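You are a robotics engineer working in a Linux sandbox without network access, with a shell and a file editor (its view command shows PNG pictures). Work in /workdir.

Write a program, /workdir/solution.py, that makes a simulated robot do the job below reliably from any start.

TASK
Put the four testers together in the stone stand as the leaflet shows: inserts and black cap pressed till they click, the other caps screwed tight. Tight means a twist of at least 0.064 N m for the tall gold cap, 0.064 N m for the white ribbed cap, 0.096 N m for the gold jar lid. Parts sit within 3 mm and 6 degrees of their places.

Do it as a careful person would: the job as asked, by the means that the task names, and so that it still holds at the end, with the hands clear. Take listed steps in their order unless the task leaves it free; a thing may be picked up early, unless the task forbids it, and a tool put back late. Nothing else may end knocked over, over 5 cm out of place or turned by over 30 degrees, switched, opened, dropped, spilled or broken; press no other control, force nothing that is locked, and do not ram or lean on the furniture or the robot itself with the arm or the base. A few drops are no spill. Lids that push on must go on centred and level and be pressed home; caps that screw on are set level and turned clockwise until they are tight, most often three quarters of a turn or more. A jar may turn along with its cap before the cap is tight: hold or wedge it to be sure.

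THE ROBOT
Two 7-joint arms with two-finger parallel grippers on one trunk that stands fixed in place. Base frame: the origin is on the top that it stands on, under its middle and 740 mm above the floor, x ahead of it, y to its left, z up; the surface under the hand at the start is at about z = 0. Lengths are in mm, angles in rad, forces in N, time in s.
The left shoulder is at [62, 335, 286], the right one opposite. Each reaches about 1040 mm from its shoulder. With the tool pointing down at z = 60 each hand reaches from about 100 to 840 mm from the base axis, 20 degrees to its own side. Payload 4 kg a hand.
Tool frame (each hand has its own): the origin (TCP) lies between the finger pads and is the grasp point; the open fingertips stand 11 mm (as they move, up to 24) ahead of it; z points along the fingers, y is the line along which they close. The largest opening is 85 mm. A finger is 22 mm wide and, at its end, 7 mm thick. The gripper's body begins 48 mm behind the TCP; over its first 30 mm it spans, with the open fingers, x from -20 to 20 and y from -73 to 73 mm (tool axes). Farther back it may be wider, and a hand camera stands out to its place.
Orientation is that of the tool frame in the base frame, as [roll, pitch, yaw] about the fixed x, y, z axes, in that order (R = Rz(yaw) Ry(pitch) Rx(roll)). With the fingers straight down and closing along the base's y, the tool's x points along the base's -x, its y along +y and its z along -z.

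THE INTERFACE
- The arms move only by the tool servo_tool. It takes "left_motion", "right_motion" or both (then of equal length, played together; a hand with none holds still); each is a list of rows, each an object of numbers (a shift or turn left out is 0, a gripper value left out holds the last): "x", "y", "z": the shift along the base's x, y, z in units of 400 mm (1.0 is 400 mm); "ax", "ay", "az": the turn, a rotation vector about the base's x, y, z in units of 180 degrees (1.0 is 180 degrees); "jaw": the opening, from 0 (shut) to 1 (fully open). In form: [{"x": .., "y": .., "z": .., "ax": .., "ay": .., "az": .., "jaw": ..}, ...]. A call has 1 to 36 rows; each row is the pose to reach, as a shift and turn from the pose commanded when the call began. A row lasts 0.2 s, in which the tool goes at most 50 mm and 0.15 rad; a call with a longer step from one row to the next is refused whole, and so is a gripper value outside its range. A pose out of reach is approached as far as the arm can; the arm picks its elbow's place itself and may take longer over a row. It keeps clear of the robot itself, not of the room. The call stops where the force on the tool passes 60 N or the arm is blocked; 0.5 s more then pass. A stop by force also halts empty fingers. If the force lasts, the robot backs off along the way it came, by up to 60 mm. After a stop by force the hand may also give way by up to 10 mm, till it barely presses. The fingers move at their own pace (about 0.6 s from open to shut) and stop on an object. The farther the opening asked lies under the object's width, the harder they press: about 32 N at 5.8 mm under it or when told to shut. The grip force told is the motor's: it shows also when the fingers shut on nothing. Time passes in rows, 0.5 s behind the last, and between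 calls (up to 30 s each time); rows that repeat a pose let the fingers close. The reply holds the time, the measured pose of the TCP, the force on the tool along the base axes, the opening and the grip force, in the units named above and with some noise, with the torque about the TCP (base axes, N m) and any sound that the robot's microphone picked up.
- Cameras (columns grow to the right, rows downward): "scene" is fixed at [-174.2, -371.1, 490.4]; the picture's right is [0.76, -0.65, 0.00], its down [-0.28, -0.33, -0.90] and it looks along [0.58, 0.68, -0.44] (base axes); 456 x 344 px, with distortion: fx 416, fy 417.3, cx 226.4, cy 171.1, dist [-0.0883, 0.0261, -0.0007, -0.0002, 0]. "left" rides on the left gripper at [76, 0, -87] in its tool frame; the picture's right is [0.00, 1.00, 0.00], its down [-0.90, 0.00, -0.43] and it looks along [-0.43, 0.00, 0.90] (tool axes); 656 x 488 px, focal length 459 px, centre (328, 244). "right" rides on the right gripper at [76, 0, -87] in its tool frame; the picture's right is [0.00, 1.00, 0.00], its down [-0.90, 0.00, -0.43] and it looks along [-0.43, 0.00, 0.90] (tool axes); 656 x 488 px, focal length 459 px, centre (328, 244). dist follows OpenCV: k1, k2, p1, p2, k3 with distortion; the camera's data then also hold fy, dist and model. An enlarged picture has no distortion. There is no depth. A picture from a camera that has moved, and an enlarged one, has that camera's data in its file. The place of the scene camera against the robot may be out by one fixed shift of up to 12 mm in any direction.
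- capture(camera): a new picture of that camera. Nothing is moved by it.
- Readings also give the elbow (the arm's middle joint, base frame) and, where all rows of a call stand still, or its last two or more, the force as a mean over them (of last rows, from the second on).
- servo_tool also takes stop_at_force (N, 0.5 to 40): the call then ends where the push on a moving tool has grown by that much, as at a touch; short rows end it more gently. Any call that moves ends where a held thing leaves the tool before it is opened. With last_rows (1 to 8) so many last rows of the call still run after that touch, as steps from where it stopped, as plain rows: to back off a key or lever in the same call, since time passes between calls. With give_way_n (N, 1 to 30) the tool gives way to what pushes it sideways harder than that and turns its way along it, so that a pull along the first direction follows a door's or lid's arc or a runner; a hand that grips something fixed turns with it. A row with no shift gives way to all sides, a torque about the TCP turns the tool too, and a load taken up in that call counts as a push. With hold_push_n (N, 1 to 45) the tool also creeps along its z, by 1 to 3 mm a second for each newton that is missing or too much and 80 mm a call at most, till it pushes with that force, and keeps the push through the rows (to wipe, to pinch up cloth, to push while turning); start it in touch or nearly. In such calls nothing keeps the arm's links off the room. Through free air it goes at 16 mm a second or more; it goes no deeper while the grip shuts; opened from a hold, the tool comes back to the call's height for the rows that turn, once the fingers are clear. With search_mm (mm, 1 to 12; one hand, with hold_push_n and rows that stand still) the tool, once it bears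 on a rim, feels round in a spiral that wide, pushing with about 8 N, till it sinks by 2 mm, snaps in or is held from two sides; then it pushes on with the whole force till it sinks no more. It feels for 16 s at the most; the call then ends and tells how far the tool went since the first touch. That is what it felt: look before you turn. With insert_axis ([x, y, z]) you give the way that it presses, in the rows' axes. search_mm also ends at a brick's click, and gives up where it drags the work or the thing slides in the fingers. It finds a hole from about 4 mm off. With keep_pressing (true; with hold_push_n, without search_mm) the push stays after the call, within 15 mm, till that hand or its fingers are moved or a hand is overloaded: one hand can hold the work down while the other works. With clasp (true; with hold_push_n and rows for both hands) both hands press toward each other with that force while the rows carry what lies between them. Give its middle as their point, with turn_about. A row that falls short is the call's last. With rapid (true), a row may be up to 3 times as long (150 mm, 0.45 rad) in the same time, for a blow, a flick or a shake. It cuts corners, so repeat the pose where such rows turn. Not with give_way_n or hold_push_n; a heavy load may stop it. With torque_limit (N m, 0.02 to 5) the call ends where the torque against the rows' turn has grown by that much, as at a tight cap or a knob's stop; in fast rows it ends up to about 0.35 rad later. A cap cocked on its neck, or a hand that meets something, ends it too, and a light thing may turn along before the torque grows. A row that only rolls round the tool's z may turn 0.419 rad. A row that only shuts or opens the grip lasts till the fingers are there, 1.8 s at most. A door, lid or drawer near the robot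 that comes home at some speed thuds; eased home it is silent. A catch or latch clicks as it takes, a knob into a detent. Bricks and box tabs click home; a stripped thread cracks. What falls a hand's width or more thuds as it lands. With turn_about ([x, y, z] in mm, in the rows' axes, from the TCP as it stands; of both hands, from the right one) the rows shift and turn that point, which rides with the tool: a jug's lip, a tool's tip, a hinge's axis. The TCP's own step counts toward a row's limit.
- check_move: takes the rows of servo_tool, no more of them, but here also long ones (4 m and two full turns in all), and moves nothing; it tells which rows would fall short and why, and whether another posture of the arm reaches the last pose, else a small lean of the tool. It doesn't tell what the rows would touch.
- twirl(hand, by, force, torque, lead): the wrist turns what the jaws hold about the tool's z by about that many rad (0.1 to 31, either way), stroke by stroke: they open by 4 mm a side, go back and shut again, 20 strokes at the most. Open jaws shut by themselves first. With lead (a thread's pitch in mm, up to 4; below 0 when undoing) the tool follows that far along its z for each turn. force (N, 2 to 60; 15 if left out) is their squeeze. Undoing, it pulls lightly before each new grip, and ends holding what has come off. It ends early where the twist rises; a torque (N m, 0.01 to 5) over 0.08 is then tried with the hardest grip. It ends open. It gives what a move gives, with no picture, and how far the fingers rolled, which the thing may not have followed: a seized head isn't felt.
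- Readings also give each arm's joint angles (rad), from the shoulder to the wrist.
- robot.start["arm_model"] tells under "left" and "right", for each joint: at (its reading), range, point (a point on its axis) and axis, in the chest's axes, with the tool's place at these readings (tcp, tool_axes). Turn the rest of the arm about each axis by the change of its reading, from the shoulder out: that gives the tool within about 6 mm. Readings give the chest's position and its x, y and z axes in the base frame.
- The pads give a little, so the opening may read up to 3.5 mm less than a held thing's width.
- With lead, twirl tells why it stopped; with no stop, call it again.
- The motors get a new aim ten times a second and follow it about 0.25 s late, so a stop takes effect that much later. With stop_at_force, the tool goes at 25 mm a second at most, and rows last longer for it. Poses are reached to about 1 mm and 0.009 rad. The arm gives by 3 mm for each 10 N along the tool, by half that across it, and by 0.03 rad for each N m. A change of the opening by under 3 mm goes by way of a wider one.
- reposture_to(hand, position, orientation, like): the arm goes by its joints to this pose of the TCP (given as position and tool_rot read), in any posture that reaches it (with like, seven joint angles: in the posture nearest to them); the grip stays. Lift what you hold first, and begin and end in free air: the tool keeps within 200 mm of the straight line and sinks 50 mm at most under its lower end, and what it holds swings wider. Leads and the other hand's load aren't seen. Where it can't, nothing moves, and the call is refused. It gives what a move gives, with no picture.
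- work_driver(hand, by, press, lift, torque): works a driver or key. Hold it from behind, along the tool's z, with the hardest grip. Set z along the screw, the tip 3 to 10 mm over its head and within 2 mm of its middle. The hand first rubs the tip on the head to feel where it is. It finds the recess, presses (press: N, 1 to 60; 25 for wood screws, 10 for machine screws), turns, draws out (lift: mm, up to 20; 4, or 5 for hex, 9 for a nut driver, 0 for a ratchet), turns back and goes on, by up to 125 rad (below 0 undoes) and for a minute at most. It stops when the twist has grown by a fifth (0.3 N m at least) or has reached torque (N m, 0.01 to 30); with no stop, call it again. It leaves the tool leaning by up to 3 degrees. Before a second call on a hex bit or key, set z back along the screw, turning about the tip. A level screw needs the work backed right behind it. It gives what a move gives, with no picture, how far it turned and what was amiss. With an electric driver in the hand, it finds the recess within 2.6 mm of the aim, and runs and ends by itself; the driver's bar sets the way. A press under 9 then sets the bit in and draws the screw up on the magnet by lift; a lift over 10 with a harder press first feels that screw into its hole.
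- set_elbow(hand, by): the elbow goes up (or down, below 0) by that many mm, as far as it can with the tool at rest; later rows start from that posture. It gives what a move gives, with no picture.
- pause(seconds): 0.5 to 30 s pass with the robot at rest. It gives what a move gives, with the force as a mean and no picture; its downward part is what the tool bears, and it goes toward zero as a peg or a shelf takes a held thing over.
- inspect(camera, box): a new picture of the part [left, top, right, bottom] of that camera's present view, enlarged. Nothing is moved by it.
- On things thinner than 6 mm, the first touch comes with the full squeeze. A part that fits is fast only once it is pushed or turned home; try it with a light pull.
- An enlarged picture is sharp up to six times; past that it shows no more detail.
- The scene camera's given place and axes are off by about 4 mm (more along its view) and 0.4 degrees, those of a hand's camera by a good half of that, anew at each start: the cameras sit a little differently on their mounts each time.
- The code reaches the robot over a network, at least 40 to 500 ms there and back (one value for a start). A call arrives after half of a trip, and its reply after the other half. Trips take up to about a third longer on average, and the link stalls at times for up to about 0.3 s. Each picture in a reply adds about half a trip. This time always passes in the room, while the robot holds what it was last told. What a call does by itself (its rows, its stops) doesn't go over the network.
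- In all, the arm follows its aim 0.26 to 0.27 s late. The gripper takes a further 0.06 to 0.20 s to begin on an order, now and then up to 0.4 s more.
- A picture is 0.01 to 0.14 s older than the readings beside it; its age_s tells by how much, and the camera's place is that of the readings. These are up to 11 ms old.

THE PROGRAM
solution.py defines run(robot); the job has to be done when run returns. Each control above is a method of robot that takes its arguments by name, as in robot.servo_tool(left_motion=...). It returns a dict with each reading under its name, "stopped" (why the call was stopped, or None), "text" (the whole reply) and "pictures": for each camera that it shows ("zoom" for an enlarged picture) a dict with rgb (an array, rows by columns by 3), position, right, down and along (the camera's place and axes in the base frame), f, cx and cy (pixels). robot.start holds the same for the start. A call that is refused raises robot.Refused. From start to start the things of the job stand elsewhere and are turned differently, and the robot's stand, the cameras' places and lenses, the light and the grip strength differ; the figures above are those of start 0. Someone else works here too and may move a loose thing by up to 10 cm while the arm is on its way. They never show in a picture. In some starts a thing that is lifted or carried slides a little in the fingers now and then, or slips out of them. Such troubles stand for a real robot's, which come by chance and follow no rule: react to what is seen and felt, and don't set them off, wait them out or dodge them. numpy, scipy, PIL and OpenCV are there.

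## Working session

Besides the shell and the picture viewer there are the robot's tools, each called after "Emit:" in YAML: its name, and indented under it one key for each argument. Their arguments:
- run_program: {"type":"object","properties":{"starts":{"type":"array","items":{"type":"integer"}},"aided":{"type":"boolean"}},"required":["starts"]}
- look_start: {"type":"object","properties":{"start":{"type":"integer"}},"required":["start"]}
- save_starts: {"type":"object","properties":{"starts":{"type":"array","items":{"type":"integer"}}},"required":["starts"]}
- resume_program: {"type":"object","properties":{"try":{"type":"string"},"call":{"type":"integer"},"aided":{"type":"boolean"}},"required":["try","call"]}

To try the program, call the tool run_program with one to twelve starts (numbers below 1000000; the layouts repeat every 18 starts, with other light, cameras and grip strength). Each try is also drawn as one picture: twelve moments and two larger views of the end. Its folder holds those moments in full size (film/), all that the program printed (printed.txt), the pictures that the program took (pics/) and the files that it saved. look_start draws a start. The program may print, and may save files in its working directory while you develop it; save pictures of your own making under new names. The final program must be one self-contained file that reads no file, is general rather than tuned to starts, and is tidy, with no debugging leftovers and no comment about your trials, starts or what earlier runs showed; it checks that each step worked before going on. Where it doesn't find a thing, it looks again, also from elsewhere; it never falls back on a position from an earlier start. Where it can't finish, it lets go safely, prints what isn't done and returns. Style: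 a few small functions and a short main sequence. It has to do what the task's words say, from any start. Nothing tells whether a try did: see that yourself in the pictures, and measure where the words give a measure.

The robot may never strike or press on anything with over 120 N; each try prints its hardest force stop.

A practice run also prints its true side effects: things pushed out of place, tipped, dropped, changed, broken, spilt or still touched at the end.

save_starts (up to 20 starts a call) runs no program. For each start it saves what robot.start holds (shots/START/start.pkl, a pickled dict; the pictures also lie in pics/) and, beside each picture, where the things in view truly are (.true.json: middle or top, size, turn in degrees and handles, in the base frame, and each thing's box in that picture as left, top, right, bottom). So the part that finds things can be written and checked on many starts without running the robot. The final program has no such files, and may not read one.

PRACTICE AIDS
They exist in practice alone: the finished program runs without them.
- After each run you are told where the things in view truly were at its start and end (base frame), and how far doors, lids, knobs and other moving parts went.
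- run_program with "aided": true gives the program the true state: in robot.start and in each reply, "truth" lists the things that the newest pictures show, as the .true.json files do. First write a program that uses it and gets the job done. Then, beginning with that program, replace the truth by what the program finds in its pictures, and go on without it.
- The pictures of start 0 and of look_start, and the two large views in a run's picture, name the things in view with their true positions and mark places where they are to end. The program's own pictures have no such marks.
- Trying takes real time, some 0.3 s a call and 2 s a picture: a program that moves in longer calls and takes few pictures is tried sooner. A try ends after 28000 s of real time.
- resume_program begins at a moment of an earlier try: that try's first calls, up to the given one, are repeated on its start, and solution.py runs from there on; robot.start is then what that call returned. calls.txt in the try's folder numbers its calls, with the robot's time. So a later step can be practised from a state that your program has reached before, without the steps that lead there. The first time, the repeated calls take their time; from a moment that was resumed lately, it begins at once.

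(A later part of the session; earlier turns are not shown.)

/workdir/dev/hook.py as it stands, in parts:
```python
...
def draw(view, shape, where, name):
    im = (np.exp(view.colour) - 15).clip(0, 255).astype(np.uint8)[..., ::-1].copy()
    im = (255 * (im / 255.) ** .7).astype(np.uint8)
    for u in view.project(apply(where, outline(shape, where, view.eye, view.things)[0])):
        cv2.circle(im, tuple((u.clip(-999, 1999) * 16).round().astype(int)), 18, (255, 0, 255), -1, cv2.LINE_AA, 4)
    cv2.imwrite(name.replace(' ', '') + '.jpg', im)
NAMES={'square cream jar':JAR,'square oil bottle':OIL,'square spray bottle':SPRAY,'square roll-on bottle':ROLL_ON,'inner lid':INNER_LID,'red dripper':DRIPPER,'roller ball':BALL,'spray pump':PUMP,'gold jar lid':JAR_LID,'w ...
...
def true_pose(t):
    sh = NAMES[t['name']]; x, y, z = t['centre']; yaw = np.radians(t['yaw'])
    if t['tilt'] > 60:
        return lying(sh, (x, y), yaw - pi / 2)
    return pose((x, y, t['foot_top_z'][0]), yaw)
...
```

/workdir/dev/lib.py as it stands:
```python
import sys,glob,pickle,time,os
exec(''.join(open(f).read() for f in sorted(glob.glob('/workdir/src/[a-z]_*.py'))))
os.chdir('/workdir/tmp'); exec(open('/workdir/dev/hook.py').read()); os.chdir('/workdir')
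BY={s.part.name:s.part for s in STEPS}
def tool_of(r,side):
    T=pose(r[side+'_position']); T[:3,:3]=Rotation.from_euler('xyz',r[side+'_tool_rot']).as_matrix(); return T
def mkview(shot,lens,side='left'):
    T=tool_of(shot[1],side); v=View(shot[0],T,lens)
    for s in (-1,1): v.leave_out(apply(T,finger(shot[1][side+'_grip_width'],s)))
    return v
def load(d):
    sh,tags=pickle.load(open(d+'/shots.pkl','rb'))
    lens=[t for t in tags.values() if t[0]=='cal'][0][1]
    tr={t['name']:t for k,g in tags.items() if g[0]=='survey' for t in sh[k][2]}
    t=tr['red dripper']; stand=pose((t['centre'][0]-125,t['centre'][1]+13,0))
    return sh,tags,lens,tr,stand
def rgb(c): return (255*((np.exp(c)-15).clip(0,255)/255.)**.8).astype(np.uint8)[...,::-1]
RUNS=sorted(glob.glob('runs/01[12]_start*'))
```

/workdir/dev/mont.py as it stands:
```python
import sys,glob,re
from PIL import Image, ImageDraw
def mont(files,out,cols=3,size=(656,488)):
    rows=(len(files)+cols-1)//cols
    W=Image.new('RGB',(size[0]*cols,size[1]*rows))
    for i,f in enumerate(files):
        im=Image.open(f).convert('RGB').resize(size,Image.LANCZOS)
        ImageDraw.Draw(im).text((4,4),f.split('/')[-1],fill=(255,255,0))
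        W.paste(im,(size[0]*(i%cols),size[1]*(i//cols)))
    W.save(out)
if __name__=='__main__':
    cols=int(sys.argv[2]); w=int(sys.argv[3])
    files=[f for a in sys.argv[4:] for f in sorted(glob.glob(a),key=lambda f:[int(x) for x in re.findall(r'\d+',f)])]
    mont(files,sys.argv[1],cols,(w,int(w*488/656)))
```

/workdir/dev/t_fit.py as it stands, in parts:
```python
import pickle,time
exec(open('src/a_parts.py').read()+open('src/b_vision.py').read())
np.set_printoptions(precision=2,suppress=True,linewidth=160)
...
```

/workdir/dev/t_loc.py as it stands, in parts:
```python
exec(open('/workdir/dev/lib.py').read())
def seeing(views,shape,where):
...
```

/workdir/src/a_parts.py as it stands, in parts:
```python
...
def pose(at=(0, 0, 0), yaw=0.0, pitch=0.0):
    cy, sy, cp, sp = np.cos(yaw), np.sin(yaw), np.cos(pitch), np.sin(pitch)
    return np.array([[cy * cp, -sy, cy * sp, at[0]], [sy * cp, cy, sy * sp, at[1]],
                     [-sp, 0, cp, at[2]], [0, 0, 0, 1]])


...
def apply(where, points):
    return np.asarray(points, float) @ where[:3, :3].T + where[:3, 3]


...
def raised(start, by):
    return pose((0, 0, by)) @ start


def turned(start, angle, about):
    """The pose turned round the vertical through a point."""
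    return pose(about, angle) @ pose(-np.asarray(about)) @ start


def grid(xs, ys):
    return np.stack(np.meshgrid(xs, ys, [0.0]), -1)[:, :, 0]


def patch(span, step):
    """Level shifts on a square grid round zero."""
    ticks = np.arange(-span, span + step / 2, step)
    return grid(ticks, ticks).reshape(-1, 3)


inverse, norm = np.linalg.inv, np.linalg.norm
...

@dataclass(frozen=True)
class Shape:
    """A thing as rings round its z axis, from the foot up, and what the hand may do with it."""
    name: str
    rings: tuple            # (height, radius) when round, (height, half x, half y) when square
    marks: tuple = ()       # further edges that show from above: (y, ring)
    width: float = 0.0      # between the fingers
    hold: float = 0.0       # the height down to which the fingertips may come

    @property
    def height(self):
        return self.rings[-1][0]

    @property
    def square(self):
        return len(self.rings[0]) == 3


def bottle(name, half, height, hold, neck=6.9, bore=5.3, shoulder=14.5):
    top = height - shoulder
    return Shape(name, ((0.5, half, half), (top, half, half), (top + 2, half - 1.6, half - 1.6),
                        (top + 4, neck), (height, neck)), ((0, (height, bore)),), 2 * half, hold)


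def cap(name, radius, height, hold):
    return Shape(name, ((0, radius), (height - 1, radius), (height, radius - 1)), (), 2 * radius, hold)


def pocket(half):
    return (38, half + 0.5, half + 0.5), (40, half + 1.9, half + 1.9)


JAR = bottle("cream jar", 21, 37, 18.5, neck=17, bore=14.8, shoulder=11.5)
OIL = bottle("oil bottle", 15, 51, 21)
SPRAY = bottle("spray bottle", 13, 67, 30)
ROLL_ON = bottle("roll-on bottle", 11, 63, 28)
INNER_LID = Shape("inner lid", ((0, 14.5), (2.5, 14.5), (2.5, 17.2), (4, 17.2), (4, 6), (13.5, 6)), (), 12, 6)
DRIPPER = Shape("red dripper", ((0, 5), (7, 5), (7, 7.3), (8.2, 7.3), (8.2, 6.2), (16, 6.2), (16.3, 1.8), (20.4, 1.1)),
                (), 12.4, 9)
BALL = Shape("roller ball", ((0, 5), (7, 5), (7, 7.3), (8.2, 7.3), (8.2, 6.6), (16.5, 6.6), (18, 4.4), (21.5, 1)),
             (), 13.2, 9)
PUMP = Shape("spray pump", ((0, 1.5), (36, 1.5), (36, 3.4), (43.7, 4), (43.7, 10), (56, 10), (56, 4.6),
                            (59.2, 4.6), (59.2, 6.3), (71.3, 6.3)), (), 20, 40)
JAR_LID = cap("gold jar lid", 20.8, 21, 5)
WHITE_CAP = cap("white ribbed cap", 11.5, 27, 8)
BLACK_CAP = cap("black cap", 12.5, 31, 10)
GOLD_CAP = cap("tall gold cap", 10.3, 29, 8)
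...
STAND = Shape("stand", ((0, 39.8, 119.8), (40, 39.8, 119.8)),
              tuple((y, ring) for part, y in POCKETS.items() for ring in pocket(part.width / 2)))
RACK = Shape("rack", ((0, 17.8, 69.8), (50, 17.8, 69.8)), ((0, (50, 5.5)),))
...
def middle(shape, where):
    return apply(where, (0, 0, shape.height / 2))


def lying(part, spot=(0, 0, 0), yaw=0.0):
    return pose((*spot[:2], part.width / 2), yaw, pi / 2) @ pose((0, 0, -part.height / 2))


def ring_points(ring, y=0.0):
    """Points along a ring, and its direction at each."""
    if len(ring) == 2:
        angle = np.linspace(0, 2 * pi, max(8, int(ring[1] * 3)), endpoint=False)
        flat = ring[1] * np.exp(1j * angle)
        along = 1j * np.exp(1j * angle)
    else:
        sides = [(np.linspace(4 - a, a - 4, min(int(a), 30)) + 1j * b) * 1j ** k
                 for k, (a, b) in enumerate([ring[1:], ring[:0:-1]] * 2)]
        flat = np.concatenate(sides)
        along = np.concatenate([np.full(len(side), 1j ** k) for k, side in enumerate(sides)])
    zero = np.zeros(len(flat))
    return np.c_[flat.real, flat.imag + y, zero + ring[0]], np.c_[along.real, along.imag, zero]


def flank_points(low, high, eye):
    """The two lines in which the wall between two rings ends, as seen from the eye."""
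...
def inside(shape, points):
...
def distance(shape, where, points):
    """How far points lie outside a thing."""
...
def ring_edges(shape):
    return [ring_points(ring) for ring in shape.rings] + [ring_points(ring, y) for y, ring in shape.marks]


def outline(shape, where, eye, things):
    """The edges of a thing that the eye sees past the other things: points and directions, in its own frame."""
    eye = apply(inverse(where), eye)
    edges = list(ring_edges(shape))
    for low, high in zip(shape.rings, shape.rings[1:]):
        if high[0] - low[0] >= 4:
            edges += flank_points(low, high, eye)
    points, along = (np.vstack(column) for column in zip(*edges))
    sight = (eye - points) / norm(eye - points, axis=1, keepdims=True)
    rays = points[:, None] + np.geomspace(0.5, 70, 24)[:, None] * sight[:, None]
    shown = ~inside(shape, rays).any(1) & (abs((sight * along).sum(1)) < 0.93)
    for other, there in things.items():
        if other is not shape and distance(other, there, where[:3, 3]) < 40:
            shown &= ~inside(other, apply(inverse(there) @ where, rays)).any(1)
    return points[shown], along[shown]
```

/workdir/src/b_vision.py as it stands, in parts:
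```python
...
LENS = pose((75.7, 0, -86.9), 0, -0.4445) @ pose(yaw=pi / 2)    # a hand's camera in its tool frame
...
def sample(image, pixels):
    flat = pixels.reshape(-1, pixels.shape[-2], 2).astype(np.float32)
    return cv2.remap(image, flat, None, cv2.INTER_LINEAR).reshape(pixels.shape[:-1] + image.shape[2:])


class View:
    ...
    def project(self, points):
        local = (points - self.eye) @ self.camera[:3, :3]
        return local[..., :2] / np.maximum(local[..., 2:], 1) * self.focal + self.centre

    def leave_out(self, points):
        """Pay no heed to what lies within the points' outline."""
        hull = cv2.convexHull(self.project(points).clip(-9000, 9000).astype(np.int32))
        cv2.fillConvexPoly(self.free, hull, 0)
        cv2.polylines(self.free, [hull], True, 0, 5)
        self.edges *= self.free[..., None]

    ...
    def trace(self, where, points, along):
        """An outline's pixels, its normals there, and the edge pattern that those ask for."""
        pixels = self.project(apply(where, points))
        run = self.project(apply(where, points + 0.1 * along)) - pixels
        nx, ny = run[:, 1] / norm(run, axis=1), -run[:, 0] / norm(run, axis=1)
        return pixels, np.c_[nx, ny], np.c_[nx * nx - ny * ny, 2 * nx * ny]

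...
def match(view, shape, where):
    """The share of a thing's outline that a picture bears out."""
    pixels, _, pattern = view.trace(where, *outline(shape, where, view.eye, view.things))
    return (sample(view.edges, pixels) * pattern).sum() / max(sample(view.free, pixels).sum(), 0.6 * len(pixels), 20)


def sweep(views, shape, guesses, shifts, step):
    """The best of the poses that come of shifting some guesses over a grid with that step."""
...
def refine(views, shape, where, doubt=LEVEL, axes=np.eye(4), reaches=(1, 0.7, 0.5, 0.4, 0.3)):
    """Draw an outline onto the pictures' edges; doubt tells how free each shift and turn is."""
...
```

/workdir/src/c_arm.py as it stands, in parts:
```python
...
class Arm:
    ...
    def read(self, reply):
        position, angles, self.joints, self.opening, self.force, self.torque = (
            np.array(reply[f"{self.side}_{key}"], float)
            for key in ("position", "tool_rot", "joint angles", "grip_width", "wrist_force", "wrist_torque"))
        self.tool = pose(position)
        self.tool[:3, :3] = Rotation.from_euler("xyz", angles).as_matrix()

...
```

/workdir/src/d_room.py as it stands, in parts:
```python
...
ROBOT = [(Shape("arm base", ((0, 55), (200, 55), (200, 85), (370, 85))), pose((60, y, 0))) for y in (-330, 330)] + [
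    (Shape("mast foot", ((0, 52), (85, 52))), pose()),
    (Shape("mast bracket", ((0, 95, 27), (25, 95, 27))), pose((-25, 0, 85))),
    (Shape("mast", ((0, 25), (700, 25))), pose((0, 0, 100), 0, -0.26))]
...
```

```bash
cd /workdir; cat > dev/t_pump.py <<'E'
exec(open('/workdir/dev/lib.py').read())
ims=[]
for d in RUNS[3:]:
    sh,tags,lens,tr,stand=load(d)
    for k,t in tags.items():
        if t[0]=='look' and t[1]=='spray pump' and t[2][2,2]<.5 and t[4]=='left':
            v=mkview(sh[k],t[3],t[4]); w=t[2]
            w=refine([v],PUMP,sweep([v],PUMP,[turned(w,a,middle(PUMP,w)) for a in (-.05,0,.05)],patch(7,.5),.5))
            tp=[x for x in sh[k][2] if x['name']=='spray pump'][0]
            e=(v.eye-middle(PUMP,w)); print(d[-2:],k,middle(PUMP,w)-tp['centre'],(middle(PUMP,w)-tp['centre'])@w[:3,:3],tp['centre'][2],tp['tilt'],f'{match(v,PUMP,w):.2f}',e@w[:3,:3])
            draw(v,PUMP,w,f'tmp/p_{d[-2:]}_{k}')
E
rm -f tmp/p_*; export OMP_NUM_THREADS=1; python3 dev/t_pump.py; python3 dev/mont.py tmp/m.png 3 656 $(ls tmp/p_* | awk 'NR%2==1' | head -9)
```

```text
22 229 [-0.01 -0.1  -0.  ] [ 0.   -0.1  -0.01] 10.0 90 0.62 [-202.52  -53.15  -39.84]
22 242 [0.58 0.28 1.  ] [-0.82 -0.82  0.27] 9.0 90 0.54 [-202.59  -53.67  -39.65]
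22 247 [0.74 0.44 1.  ] [-0.77 -0.98  0.43] 9.0 90 0.55 [-207.35  -55.65   33.1 ]
23 165 [ 0.77 -0.84 -0.  ] [ 0.   -0.04 -1.13] 10.0 90 0.63 [-174.65    0.09 -110.31]
23 178 [ 0.18 -0.13  1.  ] [-1.    0.18  0.13] 9.0 90 0.61 [-174.37    0.73 -112.28]
23 183 [ 0.28 -0.51  1.  ] [-1.    0.28  0.51] 9.0 90 0.60 [-215.66   -0.53   32.73]
24 219 [ 1.24 -0.81 -0.  ] [ 0.   -0.14 -1.47] 10.0 90 0.65 [-125.07   -3.14 -168.22]
24 263 [ 2.17 -1.74  1.  ] [-1.    0.16 -2.78] 9.0 90 0.64 [-125.88   -3.55 -166.23]
24 307 [ 2.84 -1.24  1.  ] [-1.   -0.63 -3.04] 9.0 90 0.64 [-125.73   -1.1  -165.27]
25 206 [ 0.48  0.28 -0.  ] [ 0.   -0.16  0.53] 10.0 90 0.57 [-207.69    0.66   65.59]
26 164 [-0.11  0.09 -0.  ] [0.   0.14 0.04] 10.0 90 0.54 [-210.2     1.06  -43.03]
26 177 [-0.12 -0.2   1.  ] [-1.   -0.06 -0.22] 9.0 90 0.52 [-209.97    3.03  -42.98]
26 182 [ 0.47 -0.16  1.  ] [-1.   -0.44  0.22] 9.0 90 0.64 [-215.66    0.65   73.44]
27 247 [ 1.07 -0.07 -0.  ] [0.   0.22 1.05] 10.0 90 0.51 [-170.52   -1.06  138.1 ]
27 260 [ 0.83 -0.71  1.  ] [-1.    0.08  1.09] 9.0 90 0.52 [-170.61   -4.01  139.34]
27 265 [-0.35 -0.72  1.  ] [-1.   -0.76  0.25] 9.0 90 0.50 [-208.02   -1.43   70.79]
```

View /workdir/tmp/m.png

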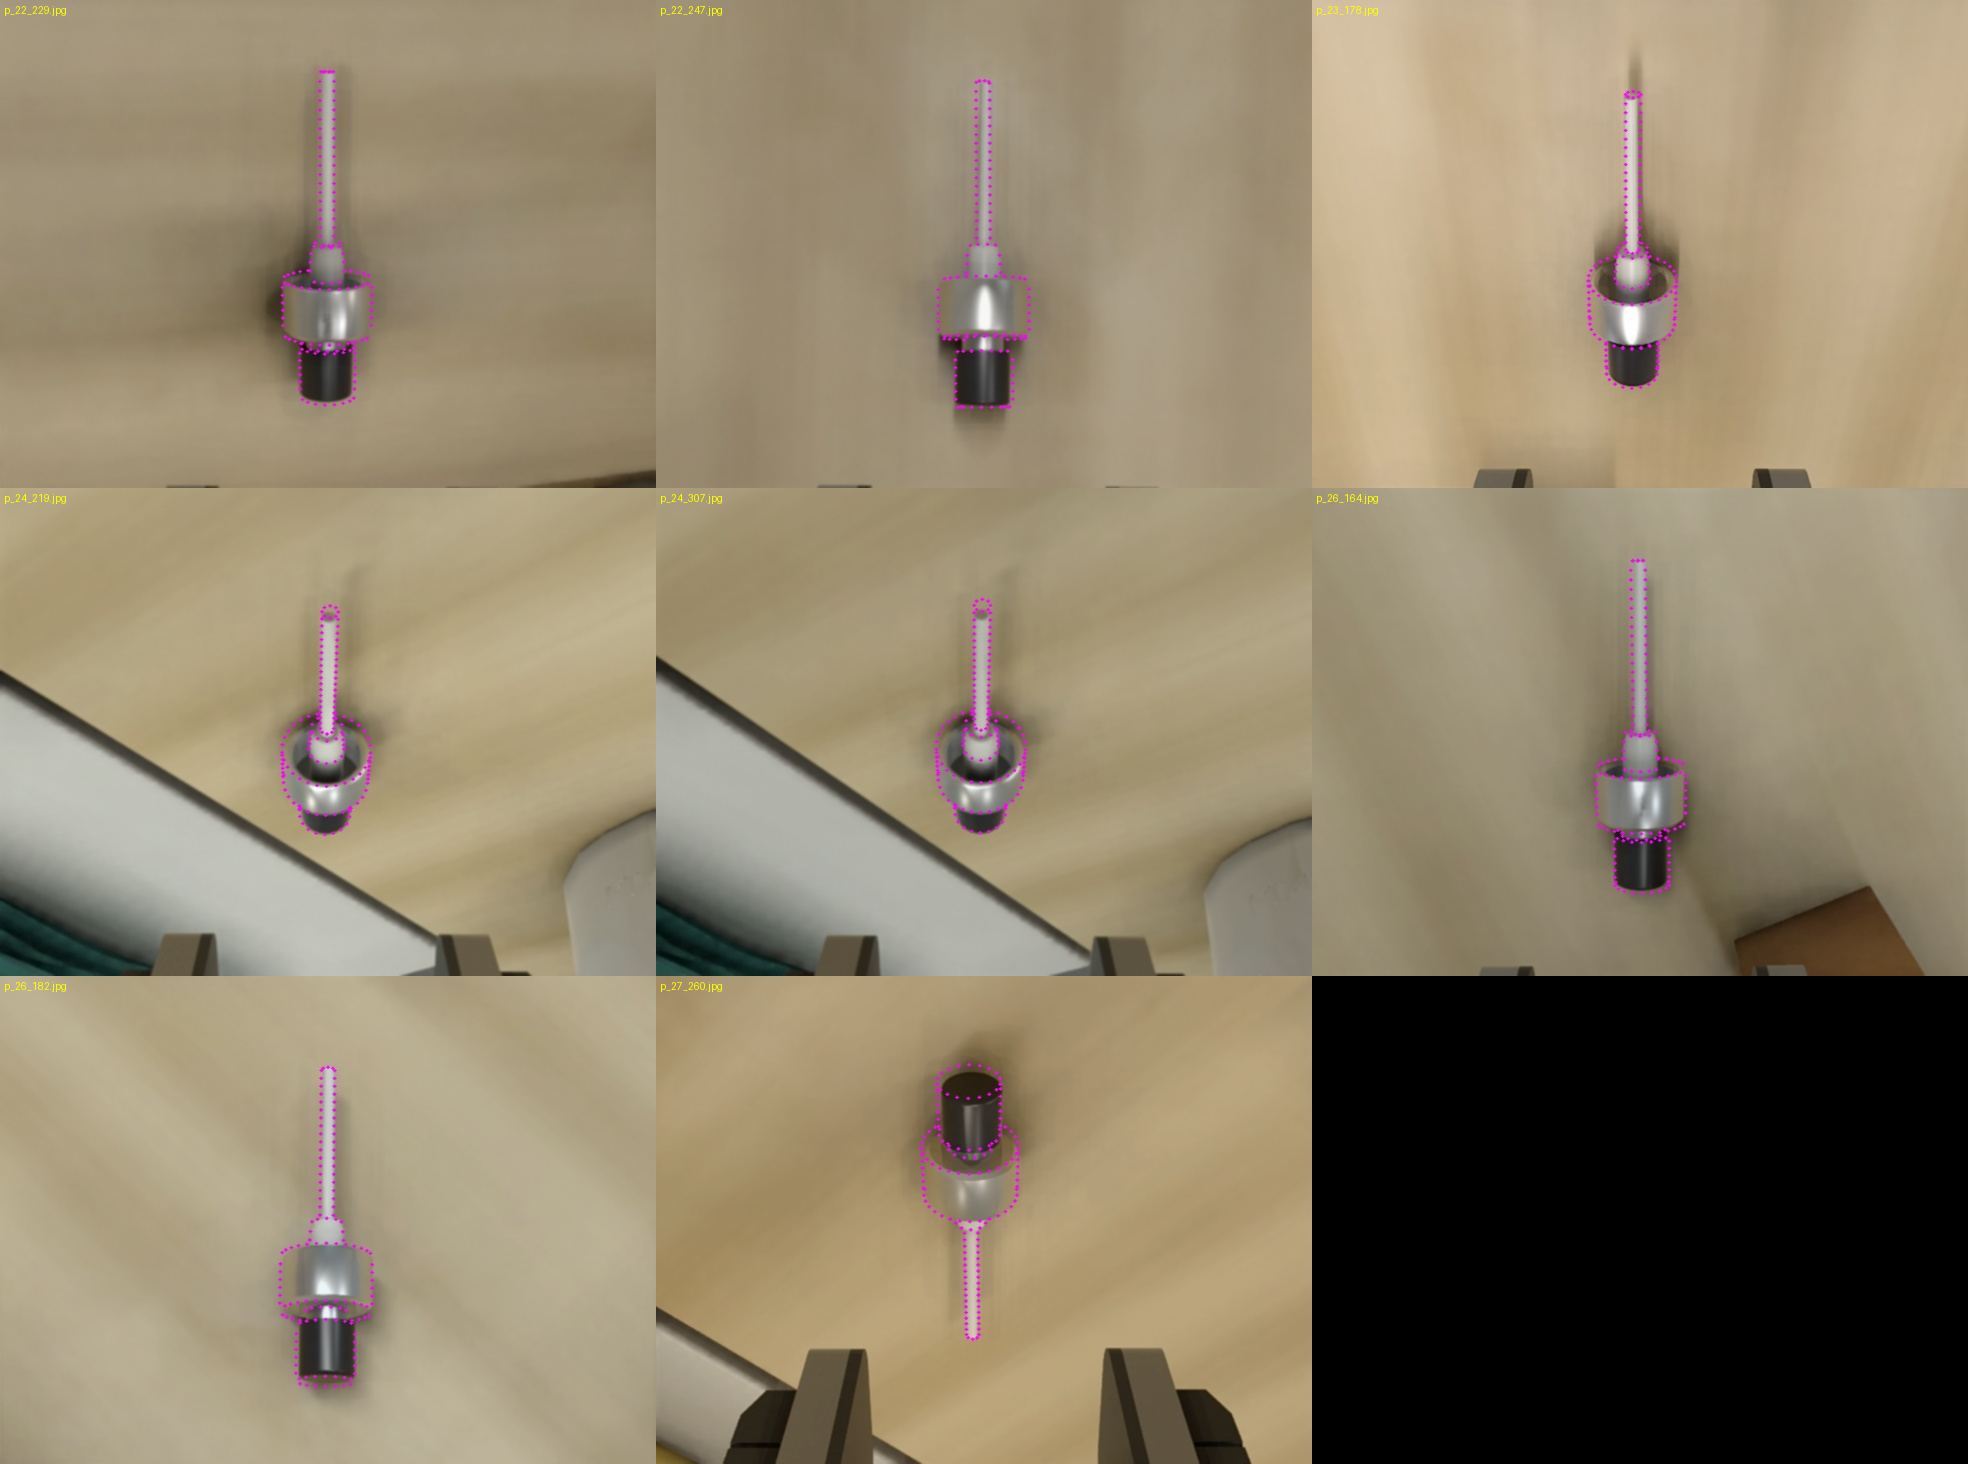

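```bash
cd /workdir; cat > dev/t_dims.py <<'E'
exec(open('/workdir/dev/lib.py').read())
from dataclasses import replace
ALL=dict(BY,stand=STAND,rack=RACK)
def sharp(v,sh,w):
    p,a=outline(sh,w,v.eye,v.things); px,n,pat=v.trace(w,p,a)
    s=np.sqrt((sample(v.slope,px)*pat).sum(1).clip(0)); return (s/(s+.03)*sample(v.free,px)).sum()/max(sample(v.free,px).sum(),20)
def fit(part,make,x,limit=22):
    data=[]
    for d in RUNS[3:]:
        sh,tags,lens,tr,stand=load(d)
        for k,t in tags.items():
            if t[0]=='look' and t[1]==part.name and t[4]=='left':
                tp=[q for q in sh[k][2] if NAMES.get(q['name']) is part]
                if not tp or norm(tp[0]['centre']-middle(part,t[2]))>2: continue
                v=mkview(sh[k],t[3],t[4]); v.things={ALL[n]:w for n,w in t[5].items() if n in ALL and n!=part.name}
                data.append([v,t[5][part.name]])
    data=data[::len(data)//limit+1]; x=np.array(x,float)
    def score(x):
        s=make(*x); return np.mean([sharp(v,s,w) for v,w in data])
    for it,st in enumerate((.4,.3,.2,.1,.1)):
        s=make(*x)
        for e in data:
            if e[1][2,2]<.5: e[1]=raised(e[1],max(r[1] for r in s.rings)-middle(s,e[1])[2])
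            e[1]=refine([e[0]],s,e[1],reaches=(.7,.5,.3))
        best=score(x)
        if it==0: print(part.name,len(data),'start',round(best,3),np.mean([match(v,s,w) for v,w in data]).round(2))
        for i in range(len(x)):
            for sg in (1,-1):
                for _ in range(3):
                    y=x.copy(); y[i]+=sg*st; q=score(y)
                    if q>best+2e-4: x,best=y,q
                    else: break
    s=make(*x); print('  ',x,round(best,3),np.array([match(v,s,w) for v,w in data]).round(2),flush=True)
w=sys.argv[1]
if 'p' in w: fit(PUMP,lambda t,a,b,c,d,r,e,s,f,h,top:replace(PUMP,rings=((0,t),(a,t),(a,b),(d,c),(d,r),(e,r),(e,s),(f,s),(f,h),(top,h))),(1.5,36,3.4,4,43.7,9.6,56,4.4,59.2,6,70.8))
if 'd' in w: fit(DRIPPER,lambda f,a,b,r,c,d,e,g,h:replace(DRIPPER,rings=((0,f),(a,f),(a,r),(b,r),(b,c),(d,c),(d+.3,e),(h,g))),(5,7,8.2,7,6.1,16,1.8,1.1,20.4))
if 'b' in w: fit(BALL,lambda f,a,b,r,c,d,e,g,h:replace(BALL,rings=((0,f),(a,f),(a,r),(b,r),(b,c),(d,c),(g,e),(h,1))),(5,7,8.2,7,6.5,16.5,4.4,18,21.5))
if 'i' in w: fit(INNER_LID,lambda r,a,k,h:replace(INNER_LID,rings=((0,14.5),(2.5,14.5),(2.5,r),(a,r),(a,k),(h,k))),(17.2,4,6,13.5))
if 'g' in w:
  for p in (JAR,OIL,SPRAY,ROLL_ON):
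    fit(p,lambda half,top,up,inn,neck,bore,h:replace(p,rings=((.5,half,half),(top,half,half),(top+up,half-inn,half-inn),(top+4,neck),(h,neck)),marks=((0,(h,bore)),)),(p.width/2,p.rings[1][0],2,1.6,p.rings[-1][1],p.marks[0][1][1],p.height))
if 'c' in w:
  for p in (JAR_LID,WHITE_CAP,BLACK_CAP,GOLD_CAP):
    fit(p,lambda r,h,c,e:replace(p,rings=((0,r),(h-c,r),(h,r-e))),(p.width/2,p.height,1,1))
E
export OMP_NUM_THREADS=1; (timeout 560 python3 dev/t_dims.py pdbi > tmp/d1.txt 2>&1 &) ; timeout 560 python3 dev/t_dims.py gc; sleep 5; cat tmp/d1.txt
```

```text
cream jar 12 start 0.646 0.68
   [21.  25.7  2.2  1.8 16.5 14.7 36.6] 0.718 [0.78 0.73 0.72 0.75 0.86 0.74 0.79 0.79 0.86 0.8  0.78 0.77]
oil bottle 14 start 0.681 0.63
   [15.  37.5  2.   1.8  6.4  6.4 50.9] 0.747 [0.78 0.75 0.76 0.78 0.79 0.67 0.75 0.73 0.82 0.66 0.55 0.75 0.75 0.76]
spray bottle 14 start 0.692 0.66
   [13.  52.4  2.2  1.6  6.9  5.8 65.7] 0.725 [0.59 0.58 0.59 0.67 0.78 0.76 0.83 0.68 0.73 0.7  0.79 0.69 0.7  0.79]
roll-on bottle 13 start 0.686 0.64
   [11.  48.7  2.1  1.5  6.4  6.1 62.9] 0.714 [0.66 0.69 0.56 0.57 0.73 0.81 0.7  0.64 0.66 0.71 0.62 0.76 0.73]
gold jar lid 19 start 0.822 0.91
   [20.8 21.   1.3  1. ] 0.826 [0.94 0.9  0.88 0.93 0.94 0.91 0.93 0.93 0.92 0.92 0.95 0.9  0.93 0.91 0.9  0.9  0.91 0.91 0.87]
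white ribbed cap 15 start 0.773 0.85
   [11.5 27.1  1.1  1. ] 0.776 [0.87 0.87 0.87 0.88 0.83 0.84 0.85 0.86 0.85 0.82 0.82 0.91 0.8  0.85 0.87]
black cap 12 start 0.852 0.92
   [12.5 31.   1.2  1. ] 0.856 [0.88 0.85 0.94 0.96 0.93 0.92 0.94 0.93 0.93 0.9  0.94 0.94]
tall gold cap 20 start 0.721 0.81
   [10.4 29.4  1.2  0.9] 0.802 [0.92 0.91 0.91 0.89 0.93 0.88 0.89 0.95 0.89 0.86 0.9  0.84 0.92 0.91 0.94 0.9  0.91 0.91 0.91 0.88]
spray pump 11 start 0.683 0.65
   [ 1.1 36.   2.9  4.1 43.8  9.6 55.6  4.6 58.8  6.  70.5] 0.752 [0.79 0.78 0.72 0.76 0.82 0.58 0.75 0.79 0.8  0.66 0.7 ]
red dripper 11 start 0.715 0.7
   [ 5.   7.6  8.5  7.3  6.1 16.1  1.7  1.3 20.4] 0.826 [0.85 0.83 0.87 0.88 0.85 0.86 0.86 0.91 0.89 0.84 0.88]
roller ball 13 start 0.678 0.69
   [ 5.5  7.5  8.   7.4  6.5 16.5  4.4 18.3 21.6] 0.775 [0.84 0.76 0.82 0.82 0.88 0.8  0.82 0.78 0.76 0.82 0.83 0.79 0.8 ]
inner lid 13 start 0.667 0.72
   [17.1  4.   5.9 11.7] 0.715 [0.92 0.77 0.86 0.73 0.89 0.66 0.67 0.9  0.75 0.87 0.76 0.87 0.61]
```

```bash
cd /workdir; python3 - <<'E'
p='src/a_parts.py'; s=open(p).read()
old=s[s.index('@dataclass(frozen=True)\nclass Shape'):s.index('@dataclass(frozen=True)\nclass Step')]
new='''@dataclass(frozen=True)
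class Shape:
    """A thing as rings round its z axis, from the foot up, and what the hand may do with it."""
    name: str
    rings: tuple                    # (height, radius) when round, (height, half x, half y) when square
    marks: tuple = ()               # further edges on its faces: (y, ring)
    tint: tuple = ()                # against the table: lighter, redder, greener
    width: float = 0.0              # between the fingers
    hold: float = 0.0               # the height down to which the fingertips may come
    tilts: tuple = (0, 90, 180)     # the degrees by which it's tipped when it's at rest

    @property
    def height(self):
        return self.rings[-1][0]

    @property
    def square(self):
        return len(self.rings[0]) == 3


def bottle(name, tint, half, shoulder, height, hold, neck=6.5, bore=5.6):
    rings = ((0, half, half), (shoulder, half, half), (shoulder + 2.1, half - 1.7, half - 1.7),
             (shoulder + 4, neck), (height, neck))
    return Shape(name, rings, ((0, (height, bore)),), tint, 2 * half, hold)


def cap(name, tint, radius, height, hold, bore):
    rings = (0, radius), (height - 1.2, radius), (height, radius - 1)
    return Shape(name, rings, ((0, (0, bore)),), tint, 2 * radius, hold)


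def plug(name, tint, radius, top):
    rings = (0, 5.2), (7.5, 5.2), (7.5, 7.3), (8.3, 7.3), (8.3, radius), (16.3, radius), *top
    return Shape(name, rings, (), tint, 2 * radius, 9, (0, 97))


def pocket(half):
    return (38, half + 0.5, half + 0.5), (40, half + 1.9, half + 1.9)


WHITE, GOLD = (0.25, -0.29, -0.05), (0, 0.35, 0.14)
JAR = bottle("cream jar", (0, -0.27, -0.05), 21, 25.7, 36.8, 18.5, neck=16.5, bore=14.7)
OIL = bottle("oil bottle", (-0.5, 0.27, 0.08), 15, 37.3, 51, 21)
SPRAY = bottle("spray bottle", (-0.43, -0.11, 0.24), 13, 52.5, 66.5, 30)
ROLL_ON = bottle("roll-on bottle", (-0.37, -0.5, -0.13), 11, 48.7, 63, 28)
INNER_LID = Shape("inner lid", ((0, 14.5), (2.5, 14.5), (2.5, 17.1), (4, 17.1), (4, 6), (13, 6)),
                  (), WHITE, 12, 6, (0, 141, 180))
DRIPPER = plug("red dripper", (-0.65, 0.7, -0.35), 6.1, ((16.4, 1.7), (20.4, 1.3)))
BALL = plug("roller ball", (-0.08, -0.24, -0.04), 6.5, ((18.3, 4.4), (21.6, 1)))
PUMP = Shape("spray pump", ((0, 1.2), (36, 1.2), (36, 2.9), (43.8, 4.1), (43.8, 9.6), (55.6, 9.6), (55.6, 4.6),
                            (58.8, 4.6), (58.8, 6), (70.6, 6)), (), (-0.07, -0.17, -0.03), 19.2, 40, (90,))
JAR_LID = cap("gold jar lid", GOLD, 20.8, 21, 5, 17.5)
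WHITE_CAP = cap("white ribbed cap", WHITE, 11.5, 27, 8, 8)
BLACK_CAP = cap("black cap", (-0.9, -0.27, -0.06), 12.5, 31, 10, 10)
GOLD_CAP = cap("tall gold cap", GOLD, 10.4, 29.3, 8, 8)

POCKETS = {JAR: -80, OIL: -24, SPRAY: 32, ROLL_ON: 88}      # along the stand
STAND = Shape("stand", ((0, 39.8, 119.8), (40, 39.8, 119.8)),
              tuple((y, ring) for part, y in POCKETS.items() for ring in pocket(part.width / 2)), tilts=(0,))
RACK = Shape("rack", ((0, 17.8, 69.8), (50, 17.8, 69.8)), ((0, (50, 5.5)),), (-0.35, 0.17, -0.06), tilts=(0,))
FLOORS = {STAND: (0,), RACK: (0,), DRIPPER: (0, 40, 43), BALL: (0, 40, 43)}      # the rest: table and stand


'''
s=s.replace(old,new)
old=s[s.index('def lying('):s.index('def ring_points(')]
new='''def span(shape):
    """The radius of a ball round a thing."""
    return max(norm((ring[0] - shape.height / 2, *ring[1:])) for ring in shape.rings)


def resting(shape, tilt, yaw=0.0, spot=(0, 0, 0)):
    """The pose of a thing that rests on a spot, tipped by so many degrees."""
    pitch = np.radians(tilt)
    lowest = min((ring[0] - shape.height / 2) * np.cos(pitch) - ring[1] * np.sin(pitch) for ring in shape.rings)
    return raised(pose(spot, yaw, pitch), -lowest) @ pose((0, 0, -shape.height / 2))


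'''
s=s.replace(old,new)
old=s[s.index('def outline('):]
new='''def outline(shape, where, eye, things):
    """The edges of a thing that the eye sees past the other things: points and directions, in its own frame."""
    eye = apply(inverse(where), eye)
    edges = list(ring_edges(shape))
    for low, high in zip(shape.rings, shape.rings[1:]):
        if high[0] - low[0] >= 4:
            edges += flank_points(low, high, eye)
    points, along = (np.vstack(column) for column in zip(*edges))
    sight = (eye - points) / norm(eye - points, axis=1, keepdims=True)
    rays = points[:, None] + np.geomspace(0.5, 70, 24)[:, None] * sight[:, None]
    shown = ~inside(shape, rays).any(1) & (abs((sight * along).sum(1)) < 0.93)
    for other, there in things.items():
        if other is not shape and distance(other, there, where[:3, 3]) < 40:
            shown &= ~inside(other, apply(inverse(there) @ where, rays)).any(1)
    return points[shown], along[shown]


'''
s=s.replace(old,new)
s=s.replace("def patch(span, step):","def patch(reach, step):").replace("np.arange(-span, span + step / 2, step)","np.arange(-reach, reach + step / 2, step)")
open(p,'w').write(s)
p='dev/hook.py'; s=open(p).read()
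s=s.replace("lying(sh, (x, y), yaw - pi / 2)","resting(sh, 90, yaw - pi / 2, (x, y, 0))")
open(p,'w').write(s)
E
cat > dev/t_bare.py <<'E'
exec(open('/workdir/dev/lib.py').read())
ims=[]
TINT=np.array([[1/3,1,-.5],[1/3,0,1],[1/3,-1,-.5]])
for d in RUNS:
    sh,tags,lens,tr,stand=load(d)
    views=[mkview(sh[k],lens) for k,t in tags.items() if t[0]=='survey']
    hv=mkview(sh[[k for k,t in tags.items() if t[0]=='high'][0]],LENS)
    px=hv.project(patch(150,10)+stand[:3,3]); wood=np.median(sample(hv.colour,px)[sample(hv.free,px)>.99],0)
    G=grid(np.arange(-450,450,5.),np.arange(-550,500,5.))+stand[:3,3]
    bare=0; 
    for v in views:
        for shp,w in ROBOT: v.leave_out(apply(w,np.vstack([e[0] for e in ring_edges(shp)])))
        p=v.project(G); t=(sample(cv2.blur(v.colour,(5,5)),p)-wood)@TINT
        ok=(sample(v.free,p)>.99)&(norm(t/(.7,.14,.05),axis=2)<1)
        bare=bare+cv2.morphologyEx(ok.astype(np.uint8),cv2.MORPH_OPEN,np.ones((3,3),np.uint8))
    px=views[4].project(patch(100,10)+stand[:3,3]+(-100,0,0)); print(d,wood@TINT,(np.median(sample(views[4].colour,px),0)-wood)@TINT)
    im=cv2.resize(np.where(bare>0,120+15*bare,0).astype(np.uint8),None,fx=2.2,fy=2.2,interpolation=0); ims.append(im)
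ims.append(0*ims[0])
cv2.imwrite('tmp/m.png',np.vstack([np.hstack(ims[i:i+5]) for i in (0,5)]))
E
export OMP_NUM_THREADS=1; python3 dev/t_bare.py
```

```text
runs/011_start20 [5.09 0.46 0.09] [0.06 0.01 0.  ]
runs/011_start21 [4.71 0.35 0.09] [0.01 0.04 0.01]
runs/011_start29 [4.73 0.38 0.07] [-0.  0. -0.]
runs/012_start22 [4.76 0.34 0.07] [0.07 0.02 0.  ]
runs/012_start23 [5.12 0.36 0.05] [-0.07 -0.01  0.  ]
runs/012_start24 [4.88 0.33 0.08] [-0.02  0.01 -0.  ]
runs/012_start25 [4.8  0.33 0.08] [-0.03 -0.01  0.  ]
runs/012_start26 [4.86 0.28 0.08] [-0.02  0.02  0.  ]
runs/012_start27 [4.95 0.47 0.09] [-0.08  0.01  0.  ]
```

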